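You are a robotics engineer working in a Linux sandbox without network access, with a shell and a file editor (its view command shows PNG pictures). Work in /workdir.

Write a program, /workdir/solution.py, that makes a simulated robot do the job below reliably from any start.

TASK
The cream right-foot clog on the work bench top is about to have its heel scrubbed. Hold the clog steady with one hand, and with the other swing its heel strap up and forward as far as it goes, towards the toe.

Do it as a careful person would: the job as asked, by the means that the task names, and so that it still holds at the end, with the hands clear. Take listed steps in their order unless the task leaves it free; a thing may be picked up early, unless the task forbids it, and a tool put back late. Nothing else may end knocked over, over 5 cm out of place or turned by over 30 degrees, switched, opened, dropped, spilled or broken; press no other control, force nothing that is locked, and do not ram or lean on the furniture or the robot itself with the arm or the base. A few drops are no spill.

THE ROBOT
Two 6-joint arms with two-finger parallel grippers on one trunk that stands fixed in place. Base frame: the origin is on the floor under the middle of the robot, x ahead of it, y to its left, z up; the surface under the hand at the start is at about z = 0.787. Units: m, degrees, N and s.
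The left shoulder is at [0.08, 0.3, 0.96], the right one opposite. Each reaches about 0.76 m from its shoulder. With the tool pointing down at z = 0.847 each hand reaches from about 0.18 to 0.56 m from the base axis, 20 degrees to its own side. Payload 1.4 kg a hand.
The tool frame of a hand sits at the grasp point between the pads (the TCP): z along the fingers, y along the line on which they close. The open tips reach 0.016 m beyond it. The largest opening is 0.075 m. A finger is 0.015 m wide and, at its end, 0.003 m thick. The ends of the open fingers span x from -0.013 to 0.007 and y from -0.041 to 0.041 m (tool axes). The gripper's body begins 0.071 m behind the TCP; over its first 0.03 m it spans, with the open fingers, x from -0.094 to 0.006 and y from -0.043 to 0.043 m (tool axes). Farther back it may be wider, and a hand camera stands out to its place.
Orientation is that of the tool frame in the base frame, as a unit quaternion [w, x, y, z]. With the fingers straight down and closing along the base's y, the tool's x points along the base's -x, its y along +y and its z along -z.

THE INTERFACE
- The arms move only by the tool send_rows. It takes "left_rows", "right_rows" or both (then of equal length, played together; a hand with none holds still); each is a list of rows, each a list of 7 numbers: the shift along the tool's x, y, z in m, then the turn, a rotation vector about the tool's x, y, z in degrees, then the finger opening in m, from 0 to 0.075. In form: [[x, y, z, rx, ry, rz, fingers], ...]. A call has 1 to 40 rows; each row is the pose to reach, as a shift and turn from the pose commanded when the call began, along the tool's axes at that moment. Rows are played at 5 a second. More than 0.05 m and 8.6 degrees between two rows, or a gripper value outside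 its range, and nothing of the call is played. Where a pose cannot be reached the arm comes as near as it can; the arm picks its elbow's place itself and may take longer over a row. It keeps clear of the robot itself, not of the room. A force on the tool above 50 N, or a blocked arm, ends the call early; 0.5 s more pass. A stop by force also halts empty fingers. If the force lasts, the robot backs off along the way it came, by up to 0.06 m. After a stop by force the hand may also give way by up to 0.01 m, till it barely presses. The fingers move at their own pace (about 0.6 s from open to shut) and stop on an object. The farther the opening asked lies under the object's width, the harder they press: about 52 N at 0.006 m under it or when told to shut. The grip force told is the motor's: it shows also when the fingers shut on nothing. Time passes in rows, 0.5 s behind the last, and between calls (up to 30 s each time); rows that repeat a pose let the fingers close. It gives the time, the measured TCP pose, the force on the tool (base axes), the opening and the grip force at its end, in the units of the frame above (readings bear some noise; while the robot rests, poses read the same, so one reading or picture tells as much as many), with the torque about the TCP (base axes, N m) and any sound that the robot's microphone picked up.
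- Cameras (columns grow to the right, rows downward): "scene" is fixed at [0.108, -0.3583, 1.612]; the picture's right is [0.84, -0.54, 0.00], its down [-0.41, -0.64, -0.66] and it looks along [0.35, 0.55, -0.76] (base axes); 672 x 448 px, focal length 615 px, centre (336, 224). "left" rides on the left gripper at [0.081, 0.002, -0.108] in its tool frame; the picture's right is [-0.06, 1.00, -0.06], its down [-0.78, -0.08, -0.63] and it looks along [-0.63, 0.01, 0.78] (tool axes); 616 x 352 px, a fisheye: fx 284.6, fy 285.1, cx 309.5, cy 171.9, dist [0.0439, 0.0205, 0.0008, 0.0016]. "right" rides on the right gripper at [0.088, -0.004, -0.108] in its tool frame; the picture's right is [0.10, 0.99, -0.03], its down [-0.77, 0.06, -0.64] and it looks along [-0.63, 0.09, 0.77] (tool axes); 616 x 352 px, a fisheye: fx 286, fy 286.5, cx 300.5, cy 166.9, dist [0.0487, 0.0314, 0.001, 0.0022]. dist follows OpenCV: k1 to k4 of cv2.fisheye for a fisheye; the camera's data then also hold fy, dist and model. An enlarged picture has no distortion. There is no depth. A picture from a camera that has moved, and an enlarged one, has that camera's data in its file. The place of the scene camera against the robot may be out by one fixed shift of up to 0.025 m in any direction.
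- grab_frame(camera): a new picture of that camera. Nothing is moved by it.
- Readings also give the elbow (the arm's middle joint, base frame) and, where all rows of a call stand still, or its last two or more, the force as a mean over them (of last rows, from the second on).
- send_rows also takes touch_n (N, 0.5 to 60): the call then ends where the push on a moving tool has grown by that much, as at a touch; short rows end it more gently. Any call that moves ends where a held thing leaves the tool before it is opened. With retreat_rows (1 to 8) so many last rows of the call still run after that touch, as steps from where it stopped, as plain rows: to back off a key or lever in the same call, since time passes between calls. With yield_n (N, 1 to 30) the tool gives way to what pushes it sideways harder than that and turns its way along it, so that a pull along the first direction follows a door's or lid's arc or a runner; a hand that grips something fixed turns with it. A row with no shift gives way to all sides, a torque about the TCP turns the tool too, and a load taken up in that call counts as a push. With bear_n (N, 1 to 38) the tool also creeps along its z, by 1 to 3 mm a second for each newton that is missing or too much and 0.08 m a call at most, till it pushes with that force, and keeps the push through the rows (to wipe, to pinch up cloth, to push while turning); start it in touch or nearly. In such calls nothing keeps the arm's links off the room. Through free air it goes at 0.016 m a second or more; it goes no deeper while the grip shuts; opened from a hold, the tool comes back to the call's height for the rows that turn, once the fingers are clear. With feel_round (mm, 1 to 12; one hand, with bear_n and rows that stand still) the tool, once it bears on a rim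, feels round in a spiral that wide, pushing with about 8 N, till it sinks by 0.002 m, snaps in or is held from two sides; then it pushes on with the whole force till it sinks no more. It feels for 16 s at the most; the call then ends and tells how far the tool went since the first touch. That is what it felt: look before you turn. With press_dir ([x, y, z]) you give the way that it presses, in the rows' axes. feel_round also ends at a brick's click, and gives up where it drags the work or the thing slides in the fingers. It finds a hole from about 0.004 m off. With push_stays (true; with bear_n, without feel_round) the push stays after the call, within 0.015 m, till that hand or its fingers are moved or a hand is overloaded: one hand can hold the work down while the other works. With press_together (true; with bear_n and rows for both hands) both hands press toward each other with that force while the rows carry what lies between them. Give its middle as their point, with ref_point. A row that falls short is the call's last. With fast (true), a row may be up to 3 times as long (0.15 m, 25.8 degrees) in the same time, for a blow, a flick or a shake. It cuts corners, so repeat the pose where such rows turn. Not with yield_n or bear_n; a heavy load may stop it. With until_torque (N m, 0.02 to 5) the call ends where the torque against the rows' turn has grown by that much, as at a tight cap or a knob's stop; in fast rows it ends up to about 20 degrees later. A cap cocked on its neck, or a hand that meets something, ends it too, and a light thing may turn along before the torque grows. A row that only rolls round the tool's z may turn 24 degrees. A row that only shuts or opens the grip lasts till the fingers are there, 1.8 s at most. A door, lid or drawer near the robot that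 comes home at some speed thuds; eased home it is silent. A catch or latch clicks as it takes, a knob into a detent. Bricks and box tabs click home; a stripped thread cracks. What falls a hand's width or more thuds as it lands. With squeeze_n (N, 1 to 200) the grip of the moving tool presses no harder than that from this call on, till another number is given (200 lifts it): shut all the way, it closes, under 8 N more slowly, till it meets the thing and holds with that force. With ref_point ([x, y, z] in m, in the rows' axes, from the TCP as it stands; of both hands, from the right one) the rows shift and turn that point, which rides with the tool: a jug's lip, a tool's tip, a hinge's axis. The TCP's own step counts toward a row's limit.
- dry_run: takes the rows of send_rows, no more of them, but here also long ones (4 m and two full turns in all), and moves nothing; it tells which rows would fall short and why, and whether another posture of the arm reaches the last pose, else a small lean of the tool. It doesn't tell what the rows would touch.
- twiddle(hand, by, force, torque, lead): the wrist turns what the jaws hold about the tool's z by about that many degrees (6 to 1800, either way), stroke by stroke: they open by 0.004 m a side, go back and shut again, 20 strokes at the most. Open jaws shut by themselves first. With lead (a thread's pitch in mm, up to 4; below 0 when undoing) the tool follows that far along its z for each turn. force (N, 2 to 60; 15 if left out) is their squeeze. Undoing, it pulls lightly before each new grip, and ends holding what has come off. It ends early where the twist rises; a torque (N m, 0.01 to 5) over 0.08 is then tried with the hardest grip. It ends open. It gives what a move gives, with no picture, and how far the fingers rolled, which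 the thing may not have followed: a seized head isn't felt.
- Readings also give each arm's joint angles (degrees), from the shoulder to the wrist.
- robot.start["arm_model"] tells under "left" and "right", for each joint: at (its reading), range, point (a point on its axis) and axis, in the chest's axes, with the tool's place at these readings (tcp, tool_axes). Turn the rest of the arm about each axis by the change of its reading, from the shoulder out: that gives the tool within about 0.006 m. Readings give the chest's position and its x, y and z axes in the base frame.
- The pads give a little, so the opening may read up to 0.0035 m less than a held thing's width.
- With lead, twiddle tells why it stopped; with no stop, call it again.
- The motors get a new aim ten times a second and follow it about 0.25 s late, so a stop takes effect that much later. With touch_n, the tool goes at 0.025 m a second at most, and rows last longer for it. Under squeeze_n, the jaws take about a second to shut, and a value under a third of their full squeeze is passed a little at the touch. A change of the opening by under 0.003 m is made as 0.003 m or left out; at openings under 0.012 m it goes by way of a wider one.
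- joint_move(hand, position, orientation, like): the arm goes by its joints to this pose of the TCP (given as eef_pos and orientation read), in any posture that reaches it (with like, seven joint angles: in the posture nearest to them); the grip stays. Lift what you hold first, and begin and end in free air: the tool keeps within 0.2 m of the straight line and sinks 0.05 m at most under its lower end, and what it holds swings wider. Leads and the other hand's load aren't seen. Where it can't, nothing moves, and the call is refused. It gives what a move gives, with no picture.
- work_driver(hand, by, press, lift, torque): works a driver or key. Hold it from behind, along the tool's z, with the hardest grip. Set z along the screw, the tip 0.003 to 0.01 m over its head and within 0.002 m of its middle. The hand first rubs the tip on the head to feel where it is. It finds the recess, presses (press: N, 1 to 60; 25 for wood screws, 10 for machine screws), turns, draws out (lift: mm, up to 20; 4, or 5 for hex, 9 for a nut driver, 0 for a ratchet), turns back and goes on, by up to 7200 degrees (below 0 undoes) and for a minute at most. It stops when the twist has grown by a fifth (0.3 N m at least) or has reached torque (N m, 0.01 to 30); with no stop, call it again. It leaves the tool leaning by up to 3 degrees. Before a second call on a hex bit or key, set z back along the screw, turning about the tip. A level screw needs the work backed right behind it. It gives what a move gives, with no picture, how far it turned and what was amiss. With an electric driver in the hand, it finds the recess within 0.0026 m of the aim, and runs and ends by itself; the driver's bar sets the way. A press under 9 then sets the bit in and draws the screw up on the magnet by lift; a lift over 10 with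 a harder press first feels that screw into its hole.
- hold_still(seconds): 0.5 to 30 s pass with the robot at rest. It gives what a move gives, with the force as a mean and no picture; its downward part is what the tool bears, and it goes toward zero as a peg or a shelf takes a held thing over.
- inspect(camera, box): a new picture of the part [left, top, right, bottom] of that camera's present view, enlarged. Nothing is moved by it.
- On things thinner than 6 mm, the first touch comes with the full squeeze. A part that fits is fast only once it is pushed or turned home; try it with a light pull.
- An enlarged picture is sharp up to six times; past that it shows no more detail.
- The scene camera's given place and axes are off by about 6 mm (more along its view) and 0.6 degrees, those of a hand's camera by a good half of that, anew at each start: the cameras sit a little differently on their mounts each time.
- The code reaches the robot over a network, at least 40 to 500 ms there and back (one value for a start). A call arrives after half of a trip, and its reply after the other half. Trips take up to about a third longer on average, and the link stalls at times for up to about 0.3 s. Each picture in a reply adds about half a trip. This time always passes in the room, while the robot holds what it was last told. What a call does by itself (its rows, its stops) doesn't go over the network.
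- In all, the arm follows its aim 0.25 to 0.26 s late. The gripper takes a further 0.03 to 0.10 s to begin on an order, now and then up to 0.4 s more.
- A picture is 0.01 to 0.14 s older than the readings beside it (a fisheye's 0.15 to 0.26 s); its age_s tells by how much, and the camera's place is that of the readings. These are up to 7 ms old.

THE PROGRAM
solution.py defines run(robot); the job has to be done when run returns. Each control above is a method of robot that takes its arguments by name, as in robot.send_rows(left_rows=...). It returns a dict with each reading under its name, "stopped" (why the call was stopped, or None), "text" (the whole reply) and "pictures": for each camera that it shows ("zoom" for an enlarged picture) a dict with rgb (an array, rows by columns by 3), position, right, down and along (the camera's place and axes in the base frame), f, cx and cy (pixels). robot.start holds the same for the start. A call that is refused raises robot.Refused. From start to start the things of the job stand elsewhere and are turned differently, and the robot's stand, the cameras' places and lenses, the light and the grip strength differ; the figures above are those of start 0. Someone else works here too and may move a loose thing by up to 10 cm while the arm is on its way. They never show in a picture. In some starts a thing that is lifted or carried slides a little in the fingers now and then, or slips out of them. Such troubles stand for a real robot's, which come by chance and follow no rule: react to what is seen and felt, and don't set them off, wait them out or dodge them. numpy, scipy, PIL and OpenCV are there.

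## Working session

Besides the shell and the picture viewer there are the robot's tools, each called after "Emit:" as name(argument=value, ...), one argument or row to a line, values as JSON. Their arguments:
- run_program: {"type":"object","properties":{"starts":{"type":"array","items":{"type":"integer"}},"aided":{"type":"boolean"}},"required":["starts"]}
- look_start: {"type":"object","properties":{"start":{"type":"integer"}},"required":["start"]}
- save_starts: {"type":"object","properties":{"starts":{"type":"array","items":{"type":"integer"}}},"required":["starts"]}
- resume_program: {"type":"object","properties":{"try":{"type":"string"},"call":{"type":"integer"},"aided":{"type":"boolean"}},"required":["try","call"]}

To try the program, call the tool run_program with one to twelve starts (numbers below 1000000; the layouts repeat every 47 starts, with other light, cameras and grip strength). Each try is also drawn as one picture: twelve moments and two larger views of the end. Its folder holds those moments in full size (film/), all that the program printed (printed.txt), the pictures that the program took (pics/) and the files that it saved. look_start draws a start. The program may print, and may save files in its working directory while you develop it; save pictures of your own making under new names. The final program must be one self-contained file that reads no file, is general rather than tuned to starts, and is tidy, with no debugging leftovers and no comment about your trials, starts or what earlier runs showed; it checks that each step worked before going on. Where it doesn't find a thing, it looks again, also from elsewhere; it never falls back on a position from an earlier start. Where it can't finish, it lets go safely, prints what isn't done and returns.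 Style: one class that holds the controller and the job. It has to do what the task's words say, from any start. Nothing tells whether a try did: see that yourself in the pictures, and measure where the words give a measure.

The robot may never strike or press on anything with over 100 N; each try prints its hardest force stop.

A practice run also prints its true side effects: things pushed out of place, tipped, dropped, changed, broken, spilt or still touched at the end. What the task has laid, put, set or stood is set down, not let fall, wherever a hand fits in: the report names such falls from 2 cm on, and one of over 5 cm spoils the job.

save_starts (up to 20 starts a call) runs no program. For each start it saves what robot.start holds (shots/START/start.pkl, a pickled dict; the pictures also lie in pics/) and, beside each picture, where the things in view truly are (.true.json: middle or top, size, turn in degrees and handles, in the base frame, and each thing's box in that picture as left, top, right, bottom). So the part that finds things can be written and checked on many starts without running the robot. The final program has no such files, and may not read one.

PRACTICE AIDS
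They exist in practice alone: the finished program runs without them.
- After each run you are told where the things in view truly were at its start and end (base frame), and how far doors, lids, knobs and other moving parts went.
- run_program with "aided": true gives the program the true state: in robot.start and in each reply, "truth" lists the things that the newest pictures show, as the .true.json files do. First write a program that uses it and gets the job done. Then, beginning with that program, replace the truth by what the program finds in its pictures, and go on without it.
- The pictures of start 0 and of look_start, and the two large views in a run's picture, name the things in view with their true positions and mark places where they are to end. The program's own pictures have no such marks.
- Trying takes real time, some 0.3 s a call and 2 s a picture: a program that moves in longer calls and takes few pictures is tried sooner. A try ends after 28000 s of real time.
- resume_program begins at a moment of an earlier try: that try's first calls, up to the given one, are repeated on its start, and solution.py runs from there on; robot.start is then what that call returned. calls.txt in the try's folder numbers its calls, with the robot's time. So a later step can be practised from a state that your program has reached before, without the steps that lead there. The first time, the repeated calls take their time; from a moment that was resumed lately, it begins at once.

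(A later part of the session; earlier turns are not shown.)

Emit:
run_program(
  starts=[5013,5014,5015,5016,5017,5018,5019,5020,5021,5022,5023,5024],
)

```text
start 5013: the program ran to its end; ended at 152 s after 93 calls; force stops 0; side effects: none; picture: runs/066_start5013/film.png
truly, at the start (base frame, m): clog middle [0.493, 0.037, 0.765], turned 60.0 degrees; right heel strap middle [0.454, -0.036, 0.793], turned to 22.0 degrees (shut 8.0, open 135.0); polish drawer middle [0.478, -0.248, 0.605], slid to 0.0 (shut 0.0, open 0.358)
truly, at the end (base frame, m): clog middle [0.493, 0.036, 0.765], turned 60.0 degrees; right heel strap middle [0.504, 0.052, 0.814], turned to 135.0 degrees (shut 8.0, open 135.0)
truly, parts that move: right heel strap turns from 8 (shut) to 135 (open) degrees: 22 at the start, 22 to 135 on the way, 135 at the end; polish drawer slides from 0 (shut) to 358 (open) mm: 0 at the start, 0 to 0 on the way, 0 at the end; brush drawer slides from 0 (shut) to 358 (open) mm: 0 at the start, 0 to 0 on the way, 0 at the end
The heel strap is right forward.

start 5014: the program ran to its end; ended at 178 s after 111 calls; force stops 0; side effects: none; picture: runs/066_start5014/film.png
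truly, at the start (base frame, m): clog middle [0.514, -0.332, 0.801], turned 24.0 degrees; right heel strap middle [0.444, -0.365, 0.828], turned to 22.0 degrees (shut 8.0, open 135.0); brush drawer middle [0.499, 0.326, 0.641], slid to 0.0 (shut 0.0, open 0.33)
truly, at the end (base frame, m): clog middle [0.516, -0.335, 0.801], turned 21.0 degrees; right heel strap middle [0.533, -0.33, 0.847], turned to 135.0 degrees (shut 8.0, open 135.0)
truly, parts that move: right heel strap turns from 8 (shut) to 135 (open) degrees: 22 at the start, 22 to 135 on the way, 135 at the end; brush drawer slides from 0 (shut) to 330 (open) mm: 0 at the start, 0 to 0 on the way, 0 at the end; polish drawer slides from 0 (shut) to 330 (open) mm: 0 at the start, 0 to 0 on the way, 0 at the end
The heel strap is right forward.

start 5015: the program ran to its end; ended at 193 s after 109 calls; force stops 0; side effects: none; picture: runs/066_start5015/film.png
truly, at the start (base frame, m): clog middle [0.509, -0.135, 0.746], turned 0.0 degrees; right heel strap middle [0.426, -0.137, 0.775], turned to 22.0 degrees (shut 8.0, open 135.0)
truly, at the end (base frame, m): clog middle [0.445, -0.074, 0.746], turned 5.0 degrees; right heel strap middle [0.464, -0.074, 0.796], turned to 135.0 degrees (shut 8.0, open 135.0)
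truly, parts that move: right heel strap turns from 8 (shut) to 135 (open) degrees: 22 at the start, 21.7 to 135 on the way, 135 at the end; polish drawer slides from 0 (shut) to 358 (open) mm: 0 at the start, 0 to 0 on the way, 0 at the end
Setback: the clog isn't seen where it was
The heel strap is right forward.

start 5016: the program ran to its end; ended at 174 s after 94 calls; force stops 0; side effects: none; picture: runs/066_start5016/film.png
truly, at the start (base frame, m): clog middle [0.409, -0.228, 0.788], turned 110.0 degrees; right heel strap middle [0.439, -0.305, 0.817], turned to 22.0 degrees (shut 8.0, open 135.0)
truly, at the end (base frame, m): clog middle [0.409, -0.229, 0.788], turned 109.0 degrees; right heel strap middle [0.404, -0.211, 0.838], turned to 135.0 degrees (shut 8.0, open 135.0)
truly, parts that move: right heel strap turns from 8 (shut) to 135 (open) degrees: 22 at the start, 22 to 135 on the way, 135 at the end; polish drawer slides from 0 (shut) to 358 (open) mm: 0 at the start, 0 to 0 on the way, 0 at the end
The heel strap is right forward.

start 5017: the program ran to its end; ended at 232 s after 102 calls; force stops 0; side effects: none; picture: runs/066_start5017/film.png
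truly, at the start (base frame, m): clog middle [0.608, -0.032, 0.77], turned -68.0 degrees; right heel strap middle [0.575, 0.043, 0.798], turned to 22.0 degrees (shut 8.0, open 135.0)
truly, at the end (base frame, m): clog middle [0.608, -0.032, 0.77], turned -68.0 degrees; right heel strap middle [0.613, -0.05, 0.819], turned to 135.0 degrees (shut 8.0, open 135.0)
truly, parts that move: right heel strap turns from 8 (shut) to 135 (open) degrees: 22 at the start, 22 to 135 on the way, 135 at the end
The heel strap is right forward.

start 5018: the program ran to its end; ended at 173 s after 102 calls; force stops 0; side effects: none; picture: runs/066_start5018/film.png
truly, at the start (base frame, m): clog middle [0.603, 0.154, 0.757], turned 42.0 degrees; right heel strap middle [0.548, 0.102, 0.783], turned to 22.0 degrees (shut 8.0, open 135.0); brush drawer middle [0.536, 0.305, 0.603], slid to 0.0 (shut 0.0, open 0.324); polish drawer middle [0.55, -0.221, 0.603], slid to 0.0 (shut 0.0, open 0.324)
truly, at the end (base frame, m): clog middle [0.6, 0.154, 0.757], turned 43.0 degrees; right heel strap middle [0.614, 0.164, 0.802], turned to 135.0 degrees (shut 8.0, open 135.0)
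truly, parts that move: right heel strap turns from 8 (shut) to 135 (open) degrees: 22 at the start, 22 to 135 on the way, 135 at the end; brush drawer slides from 0 (shut) to 324 (open) mm: 0 at the start, 0 to 0 on the way, 0 at the end; polish drawer slides from 0 (shut) to 324 (open) mm: 0 at the start, 0 to 0 on the way, 0 at the end
Setback: out of reach, approached as far as the arm can: row 1 (row 1: the arm can't take that pose from this posture; short by 0.0 m and 4.0 degrees)
The heel strap is right forward.

start 5019: the program ran to its end; ended at 248 s after 119 calls; force stops 0; side effects: none; picture: runs/066_start5019/film.png
truly, at the start (base frame, m): clog middle [0.479, -0.18, 0.682], turned -81.0 degrees; right heel strap middle [0.466, -0.108, 0.707], turned to 22.0 degrees (shut 8.0, open 135.0)
truly, at the end (base frame, m): clog middle [0.467, -0.261, 0.682], turned -84.0 degrees; right heel strap middle [0.467, -0.277, 0.725], turned to 135.0 degrees (shut 8.0, open 135.0)
truly, parts that move: right heel strap turns from 8 (shut) to 135 (open) degrees: 22 at the start, 21.8 to 135 on the way, 135 at the end; polish drawer slides from 0 (shut) to 314 (open) mm: 0 at the start, 0 to 0 on the way, 0 at the end; brush drawer slides from 0 (shut) to 314 (open) mm: 0 at the start, 0 to 0 on the way, 0 at the end
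Setback: the clog isn't seen where it was
The heel strap is right forward.

start 5020: the program ran to its end; ended at 161 s after 99 calls; force stops 0; side effects: none; picture: runs/066_start5020/film.png
truly, at the start (base frame, m): clog middle [0.55, -0.067, 0.706], turned -150.0 degrees; right heel strap middle [0.615, -0.027, 0.732], turned to 22.0 degrees (shut 8.0, open 135.0); brush drawer middle [0.452, 0.357, 0.559], slid to 0.0603 (shut 0.0, open 0.331)
truly, at the end (base frame, m): clog middle [0.55, -0.068, 0.706], turned -151.0 degrees; right heel strap middle [0.534, -0.074, 0.751], turned to 135.0 degrees (shut 8.0, open 135.0)
truly, parts that move: right heel strap turns from 8 (shut) to 135 (open) degrees: 22 at the start, 22 to 135 on the way, 135 at the end; brush drawer slides from 0 (shut) to 331 (open) mm: 60.3 at the start, 60.3 to 60.3 on the way, 60.3 at the end
The heel strap is right forward.

start 5021: the program ran to its end; ended at 246 s after 149 calls; force stops 0; side effects: none; picture: runs/066_start5021/film.png
truly, at the start (base frame, m): clog middle [0.545, -0.131, 0.744], turned 166.0 degrees; right heel strap middle [0.617, -0.147, 0.769], turned to 22.0 degrees (shut 8.0, open 135.0); polish drawer middle [0.567, -0.249, 0.591], slid to 0.0 (shut 0.0, open 0.316)
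truly, at the end (base frame, m): clog middle [0.546, -0.129, 0.744], turned 164.0 degrees; right heel strap middle [0.531, -0.123, 0.787], turned to 135.0 degrees (shut 8.0, open 135.0)
truly, parts that move: right heel strap turns from 8 (shut) to 135 (open) degrees: 22 at the start, 22 to 135 on the way, 135 at the end; polish drawer slides from 0 (shut) to 316 (open) mm: 0 at the start, 0 to 0 on the way, 0 at the end; brush drawer slides from 0 (shut) to 316 (open) mm: 44.4 at the start, 44.4 to 44.4 on the way, 44.4 at the end
Setback: the right hand's place is out of reach
The heel strap is right forward.

start 5022: the program ran to its end; ended at 304 s after 181 calls; force stops 0; side effects: none; picture: runs/066_start5022/film.png
truly, at the start (base frame, m): clog middle [0.563, 0.044, 0.785], turned 164.0 degrees; right heel strap middle [0.638, 0.025, 0.811], turned to 22.0 degrees (shut 8.0, open 135.0)
truly, at the end (base frame, m): clog middle [0.564, 0.047, 0.785], turned 164.0 degrees; right heel strap middle [0.548, 0.054, 0.83], turned to 135.0 degrees (shut 8.0, open 135.0)
truly, parts that move: right heel strap turns from 8 (shut) to 135 (open) degrees: 22 at the start, 20.2 to 135 on the way, 135 at the end; polish drawer slides from 0 (shut) to 331 (open) mm: 0 at the start, 0 to 0 on the way, 0 at the end; brush drawer slides from 0 (shut) to 331 (open) mm: 0 at the start, 0 to 0 on the way, 0 at the end
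Setback: the right hand doesn't get to its place
Setback: the left hand's place is out of reach
The heel strap is right forward.

start 5023: the program ran to its end; ended at 357 s after 153 calls; force stops 0; side effects: none; picture: runs/066_start5023/film.png
truly, at the start (base frame, m): clog middle [0.401, 0.07, 0.85], turned -57.0 degrees; right heel strap middle [0.353, 0.138, 0.878], turned to 22.0 degrees (shut 8.0, open 135.0); brush drawer middle [0.519, 0.352, 0.679], slid to 0.0536 (shut 0.0, open 0.358)
truly, at the end (base frame, m): clog middle [0.47, 0.011, 0.85], turned -52.0 degrees; right heel strap middle [0.48, -0.005, 0.899], turned to 135.0 degrees (shut 8.0, open 135.0)
truly, parts that move: right heel strap turns from 8 (shut) to 135 (open) degrees: 22 at the start, 22 to 135 on the way, 135 at the end; brush drawer slides from 0 (shut) to 358 (open) mm: 53.6 at the start, 53.6 to 53.6 on the way, 53.6 at the end; polish drawer slides from 0 (shut) to 358 (open) mm: 0 at the start, 0 to 0 on the way, 0 at the end
Setback: the clog isn't seen where it was
Setback: the clog isn't held steady
The heel strap is right forward.

start 5024: the program ran to its end; ended at 141 s after 75 calls; force stops 0; side effects: none; picture: runs/066_start5024/film.png
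truly, at the start (base frame, m): clog middle [0.694, -0.008, 0.769], turned 37.0 degrees; right heel strap middle [0.63, -0.059, 0.797], turned to 22.0 degrees (shut 8.0, open 135.0)
truly, at the end (base frame, m): clog middle [0.696, -0.009, 0.769], turned 35.0 degrees; right heel strap middle [0.713, 0.0, 0.818], turned to 135.0 degrees (shut 8.0, open 135.0)
truly, parts that move: right heel strap turns from 8 (shut) to 135 (open) degrees: 22 at the start, 22 to 135 on the way, 135 at the end; polish drawer slides from 0 (shut) to 355 (open) mm: 0 at the start, 0 to 0 on the way, 0 at the end
The heel strap is right forward.
```

View /workdir/runs/066_start5023/film.png

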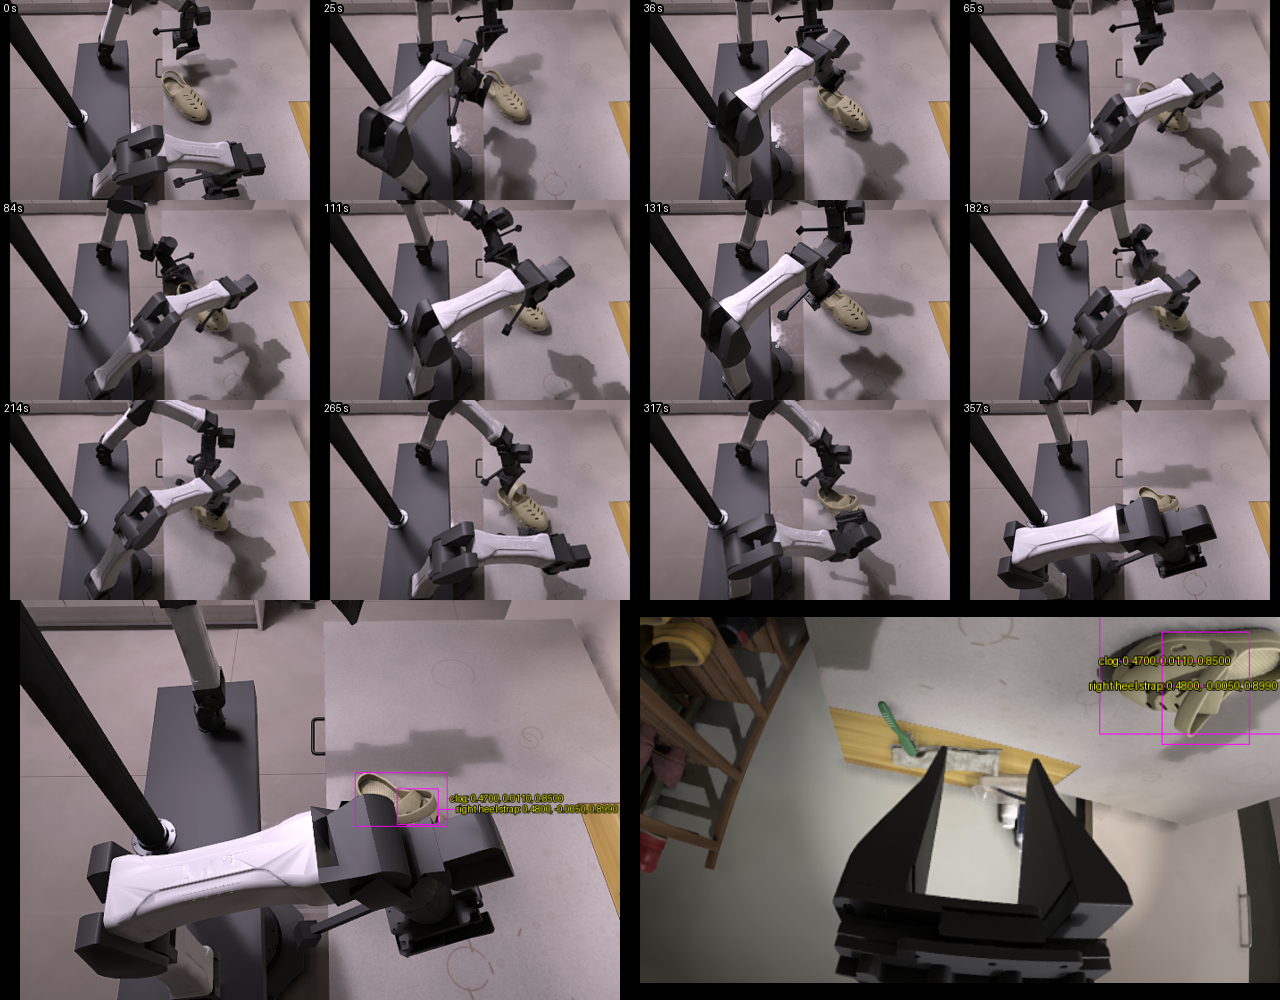

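```bash
cd /workdir; cmp solution.py solution_066.py; grep -n "#" solution.py | cut -c1-140; grep -n "print(\|^class \|^import\|^from" solution.py; python3 - <<'E'
import ast,re,collections
s=open('/workdir/solution.py').read(); t=ast.parse(s)
names=[n.name for n in ast.walk(t) if isinstance(n,ast.FunctionDef)]+[x.id for n in t.body if isinstance(n,ast.Assign) for x in ast.walk(n.targets[0]) if isinstance(x,ast.Name)]
print('unused',[n for n in names if len(re.findall(r'\b'+n+r'\b',s))<2])
E
```

```text
23:# The arms.
29:NEARLY_STRETCHED = np.array([0, 0, 15, 0, 0, 0]) * DEG  # the elbow's last degrees add no reach
30:LEAST_ELBOW = 28 * DEG  # any straighter, and a load may push it through
31:STIFFNESS = np.array([80, 80, 80, 10, 10, 10.0])  # N m per radian
34:# The clog, at its nominal size. Its frame lies under its middle, with x toward the toe.
35:# The sections are in mm, at x = -HALF_LENGTH * cos(STATIONS); the upper starts at the fifth.
39:    [0, 19.4, 32.9, 39.4, 40.0, 44.1, 51.6, 48.0, 35.0, 16.1, 0],  # half width
40:    [0.9, 0.2, 0.2, 0.2, -1.0, -2.2, -0.5, 1.9, 3.4, 2.8, 0.1],  # middle line
41:    [6.5, 5.1, 2.3, 2.8, 2.0, 2.5, 1.5, 0.6, 9.0, 15.9, 18.7],  # underside
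42:    [50.0, 50.5, 47.1, 45.9, 46.0, 40.1, 36.1, 33.9, 33.5, 33.3, 33.8]], axis=1)  # rim
44:    [101.8, 97.2, 86.6, 76.8, 66.4, 50.0, 34.0],  # ridge
45:    [2.88, 3.54, 3.41, 2.97, 2.04, 2.04, 2.15]], axis=1)  # exponent of the section's superellipse
247:# The pictures. What they estimate is one vector: the clog's place, yaw, size and strap angle, each
248:# camera's shift and turn on its mount, and how far each arm's joints are from their readings.
500:# The plans. A touch is a tool pose in the frame of the clog or of its strap; a dict of arrays holds many at once.
506:STIFF_HINGE = 2.1  # N m that plans allow for
509:SOLE_BACK, SOLE_FRONT = -0.118, 0.072  # where the sole leaves the bench; the clog tips over these lines
608:    holds["cost"] += (gaps[:, :4].min(1) / 0.013) ** 2  # fingers that lie on the rim, tips in the air, rock the clog
831:# The job.
838:SLACK = 3.5 * DEG  # how far the strap stays behind the hand's readings for each N m
839:WARY_STEP = 1 * DEG  # for each row, once a hand may have got caught: a stop then comes before the force is great
865:    # Moving
987:    # Seeing
1085:    # The job
4:from their readings. One hand leans on the heel or on the upper, whichever is in better reach,
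11:import itertools
12:import re
14:import cv2
15:import numpy as np
16:from scipy import ndimage
17:from scipy.interpolate import CubicSpline
18:from scipy.spatial.transform import Rotation
843:class ClogJob:
1312:            print("Setback:", trouble)
1331:        print("The heel strap is right forward." if done else "Not done: the heel strap isn't seen right forward.")
1333:            print("Not done: the clog isn't back in its place.")
unused ['__init__']
```

Emit:
run_program(
  starts=[5025,5026,5027,5028,5029,5030,5031,5032,5033,5034,5037,5042],
)

```text
start 5025: the program ran to its end; ended at 227 s after 128 calls; force stops 0; side effects: none; picture: runs/067_start5025/film.png
truly, at the start (base frame, m): clog middle [0.535, -0.163, 0.769], turned 43.0 degrees; right heel strap middle [0.481, -0.217, 0.795], turned to 22.0 degrees (shut 8.0, open 135.0)
truly, at the end (base frame, m): clog middle [0.564, -0.233, 0.769], turned 29.0 degrees; right heel strap middle [0.58, -0.226, 0.814], turned to 135.0 degrees (shut 8.0, open 135.0)
truly, parts that move: right heel strap turns from 8 (shut) to 135 (open) degrees: 22 at the start, 22 to 135 on the way, 135 at the end; polish drawer slides from 0 (shut) to 327 (open) mm: 0 at the start, 0 to 0 on the way, 0 at the end
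Setback: the clog isn't seen where it was
Setback: the right hand doesn't get to its place
The heel strap is right forward.

start 5026: the program ran to its end; ended at 186 s after 94 calls; force stops 0; side effects: none; picture: runs/067_start5026/film.png
truly, at the start (base frame, m): clog middle [0.394, -0.154, 0.758], turned -75.0 degrees; right heel strap middle [0.373, -0.081, 0.784], turned to 22.0 degrees (shut 8.0, open 135.0)
truly, at the end (base frame, m): clog middle [0.393, -0.153, 0.758], turned -76.0 degrees; right heel strap middle [0.395, -0.171, 0.803], turned to 135.0 degrees (shut 8.0, open 135.0)
truly, parts that move: right heel strap turns from 8 (shut) to 135 (open) degrees: 22 at the start, 21.3 to 135 on the way, 135 at the end; polish drawer slides from 0 (shut) to 327 (open) mm: 0 at the start, 0 to 0 on the way, 0 at the end; brush drawer slides from 0 (shut) to 327 (open) mm: 0 at the start, 0 to 0 on the way, 0 at the end
The heel strap is right forward.

start 5027: the program ran to its end; ended at 196 s after 110 calls; force stops 0; side effects: none; picture: runs/067_start5027/film.png
truly, at the start (base frame, m): clog middle [0.556, -0.146, 0.731], turned -109.0 degrees; right heel strap middle [0.579, -0.073, 0.757], turned to 22.0 degrees (shut 8.0, open 135.0)
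truly, at the end (base frame, m): clog middle [0.555, -0.143, 0.731], turned -108.0 degrees; right heel strap middle [0.548, -0.159, 0.776], turned to 135.0 degrees (shut 8.0, open 135.0)
truly, parts that move: right heel strap turns from 8 (shut) to 135 (open) degrees: 22 at the start, 22 to 135 on the way, 135 at the end; polish drawer slides from 0 (shut) to 329 (open) mm: 0 at the start, 0 to 0 on the way, 0 at the end; brush drawer slides from 0 (shut) to 329 (open) mm: 0 at the start, 0 to 0 on the way, 0 at the end
The heel strap is right forward.

start 5028: the program ran to its end; ended at 317 s after 148 calls; force stops 0; side effects: none; picture: runs/067_start5028/film.png
truly, at the start (base frame, m): clog middle [0.43, -0.062, 0.846], turned -138.0 degrees; right heel strap middle [0.491, -0.005, 0.875], turned to 22.0 degrees (shut 8.0, open 135.0)
truly, at the end (base frame, m): clog middle [0.43, -0.114, 0.846], turned -133.0 degrees; right heel strap middle [0.416, -0.126, 0.896], turned to 135.0 degrees (shut 8.0, open 135.0)
truly, parts that move: right heel strap turns from 8 (shut) to 135 (open) degrees: 22 at the start, 22 to 135 on the way, 135 at the end; polish drawer slides from 0 (shut) to 358 (open) mm: 0 at the start, 0 to 0 on the way, 0 at the end; brush drawer slides from 0 (shut) to 358 (open) mm: 0 at the start, 0 to 0 on the way, 0 at the end
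Setback: the clog isn't seen where it was
Setback: out of reach, approached as far as the arm can: row 24 (row 24: the arm would meet the other arm; short by 0.033 m and 6.0 degrees)
The heel strap is right forward.

start 5029: the program ran to its end; ended at 178 s after 93 calls; force stops 0; side effects: none; picture: runs/067_start5029/film.png
truly, at the start (base frame, m): clog middle [0.5, 0.026, 0.836], turned -4.0 degrees; right heel strap middle [0.417, 0.029, 0.865], turned to 22.0 degrees (shut 8.0, open 135.0); shoe brush middle [0.815, -0.256, 0.799], turned 31.0 degrees
truly, at the end (base frame, m): clog middle [0.501, 0.026, 0.836], turned -4.0 degrees; right heel strap middle [0.519, 0.022, 0.886], turned to 135.0 degrees (shut 8.0, open 135.0)
truly, parts that move: right heel strap turns from 8 (shut) to 135 (open) degrees: 22 at the start, 22 to 135 on the way, 135 at the end
The heel strap is right forward.

start 5030: the program ran to its end; ended at 176 s after 90 calls; force stops 0; side effects: none; picture: runs/067_start5030/film.png
truly, at the start (base frame, m): clog middle [0.756, -0.116, 0.778], turned -71.0 degrees; right heel strap middle [0.73, -0.047, 0.803], turned to 22.0 degrees (shut 8.0, open 135.0); loafer middle [0.309, -0.896, 0.926], turned -93.0 degrees; drying cloth middle [0.358, -0.907, 1.074], its own corners [[0.226, -0.777, 1.076], [0.225, -1.018, 1.078], [0.473, -1.027, 1.074], [0.474, -0.785, 1.078]], 100% lying open
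truly, at the end (base frame, m): clog middle [0.758, -0.112, 0.778], turned -67.0 degrees; right heel strap middle [0.763, -0.128, 0.822], turned to 135.0 degrees (shut 8.0, open 135.0)
truly, parts that move: right heel strap turns from 8 (shut) to 135 (open) degrees: 22 at the start, 21.9 to 135 on the way, 135 at the end; polish drawer slides from 0 (shut) to 318 (open) mm: 0 at the start, 0 to 0 on the way, 0 at the end; brush drawer slides from 0 (shut) to 318 (open) mm: 0 at the start, 0 to 0 on the way, 0 at the end; flip lid turns from 0 (shut) to 175 (open) degrees: 172 at the start, 172 to 172 on the way, 172 at the end
The heel strap is right forward.

start 5031: the program ran to its end; ended at 156 s after 92 calls; force stops 0; side effects: none; picture: runs/067_start5031/film.png
truly, at the start (base frame, m): clog middle [0.5, 0.025, 0.873], turned 151.0 degrees; right heel strap middle [0.573, -0.014, 0.902], turned to 22.0 degrees (shut 8.0, open 135.0); brush drawer middle [0.572, 0.314, 0.698], slid to 0.0669 (shut 0.0, open 0.358); polish drawer middle [0.578, -0.272, 0.698], slid to 0.0 (shut 0.0, open 0.358)
truly, at the end (base frame, m): clog middle [0.501, 0.023, 0.873], turned 150.0 degrees; right heel strap middle [0.486, 0.035, 0.923], turned to 135.0 degrees (shut 8.0, open 135.0)
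truly, parts that move: right heel strap turns from 8 (shut) to 135 (open) degrees: 22 at the start, 22 to 135 on the way, 135 at the end; brush drawer slides from 0 (shut) to 358 (open) mm: 66.9 at the start, 66.9 to 66.9 on the way, 66.9 at the end; polish drawer slides from 0 (shut) to 358 (open) mm: 0 at the start, 0 to 0 on the way, 0 at the end
The heel strap is right forward.

start 5032: the program ran to its end; ended at 203 s after 111 calls; force stops 0; side effects: none; picture: runs/067_start5032/film.png
truly, at the start (base frame, m): clog middle [0.456, -0.203, 0.67], turned 100.0 degrees; right heel strap middle [0.471, -0.275, 0.695], turned to 22.0 degrees (shut 8.0, open 135.0)
truly, at the end (base frame, m): clog middle [0.456, -0.203, 0.67], turned 101.0 degrees; right heel strap middle [0.454, -0.187, 0.714], turned to 135.0 degrees (shut 8.0, open 135.0)
truly, parts that move: right heel strap turns from 8 (shut) to 135 (open) degrees: 22 at the start, 20.9 to 135 on the way, 135 at the end; polish drawer slides from 0 (shut) to 314 (open) mm: 0 at the start, 0 to 0 on the way, 0 at the end
The heel strap is right forward.

start 5033: the program ran to its end; ended at 198 s after 107 calls; force stops 0; side effects: none; picture: runs/067_start5033/film.png
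truly, at the start (base frame, m): clog middle [0.407, -0.185, 0.753], turned -27.0 degrees; right heel strap middle [0.332, -0.15, 0.781], turned to 22.0 degrees (shut 8.0, open 135.0); polish drawer middle [0.496, -0.301, 0.595], slid to 0.0 (shut 0.0, open 0.358)
truly, at the end (base frame, m): clog middle [0.413, -0.176, 0.753], turned -26.0 degrees; right heel strap middle [0.429, -0.186, 0.802], turned to 135.0 degrees (shut 8.0, open 135.0)
truly, parts that move: right heel strap turns from 8 (shut) to 135 (open) degrees: 22 at the start, 22 to 135 on the way, 135 at the end; polish drawer slides from 0 (shut) to 358 (open) mm: 0 at the start, 0 to 0 on the way, 0 at the end
The heel strap is right forward.

start 5034: the program ran to its end; ended at 169 s after 92 calls; force stops 0; side effects: none; picture: runs/067_start5034/film.png
truly, at the start (base frame, m): clog middle [0.44, 0.062, 0.775], turned -68.0 degrees; right heel strap middle [0.408, 0.138, 0.803], turned to 22.0 degrees (shut 8.0, open 135.0); brush drawer middle [0.499, 0.321, 0.615], slid to 0.0347 (shut 0.0, open 0.354)
truly, at the end (base frame, m): clog middle [0.441, 0.063, 0.775], turned -71.0 degrees; right heel strap middle [0.445, 0.045, 0.824], turned to 135.0 degrees (shut 8.0, open 135.0)
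truly, parts that move: right heel strap turns from 8 (shut) to 135 (open) degrees: 22 at the start, 22 to 135 on the way, 135 at the end; brush drawer slides from 0 (shut) to 354 (open) mm: 34.7 at the start, 34.7 to 34.7 on the way, 34.7 at the end
The heel strap is right forward.

start 5037: the program ran to its end; ended at 357 s after 204 calls; force stops 0; side effects: none; picture: runs/067_start5037/film.png
truly, at the start (base frame, m): clog middle [0.665, 0.152, 0.693], turned 99.0 degrees; right heel strap middle [0.678, 0.08, 0.718], turned to 22.0 degrees (shut 8.0, open 135.0)
truly, at the end (base frame, m): clog middle [0.639, 0.134, 0.693], turned 106.0 degrees; right heel strap middle [0.636, 0.151, 0.737], turned to 135.0 degrees (shut 8.0, open 135.0)
truly, parts that move: right heel strap turns from 8 (shut) to 135 (open) degrees: 22 at the start, 22 to 135 on the way, 135 at the end; polish drawer slides from 0 (shut) to 313 (open) mm: 0 at the start, 0 to 0 on the way, 0 at the end; brush drawer slides from 0 (shut) to 313 (open) mm: 0 at the start, 0 to 0 on the way, 0 at the end; flip lid turns from 0 (shut) to 175 (open) degrees: 172 at the start, 172 to 172 on the way, 172 at the end
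Setback: the clog isn't seen where it was
The heel strap is right forward.

start 5042: the program ran to its end; ended at 259 s after 135 calls; force stops 0; side effects: none; picture: runs/067_start5042/film.png
truly, at the start (base frame, m): clog middle [0.613, 0.154, 0.773], turned 146.0 degrees; right heel strap middle [0.676, 0.114, 0.799], turned to 22.0 degrees (shut 8.0, open 135.0)
truly, at the end (base frame, m): clog middle [0.624, 0.16, 0.773], turned 157.0 degrees; right heel strap middle [0.609, 0.168, 0.818], turned to 135.0 degrees (shut 8.0, open 135.0)
truly, parts that move: right heel strap turns from 8 (shut) to 135 (open) degrees: 22 at the start, 22 to 135 on the way, 135 at the end; brush drawer slides from 0 (shut) to 321 (open) mm: 0 at the start, 0 to 0 on the way, 0 at the end; polish drawer slides from 0 (shut) to 321 (open) mm: 0 at the start, 0 to 0 on the way, 0 at the end; flip lid turns from 0 (shut) to 175 (open) degrees: 172 at the start, 172 to 172 on the way, 172 at the end
The heel strap is right forward.
```

```bash
cd /workdir; cmp solution.py runs/067_start5042/solution.py && cmp solution.py runs/066_start5013/solution.py && echo same; grep -c "truth\|pickle\|open(" solution.py
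```

```text
same
0
```

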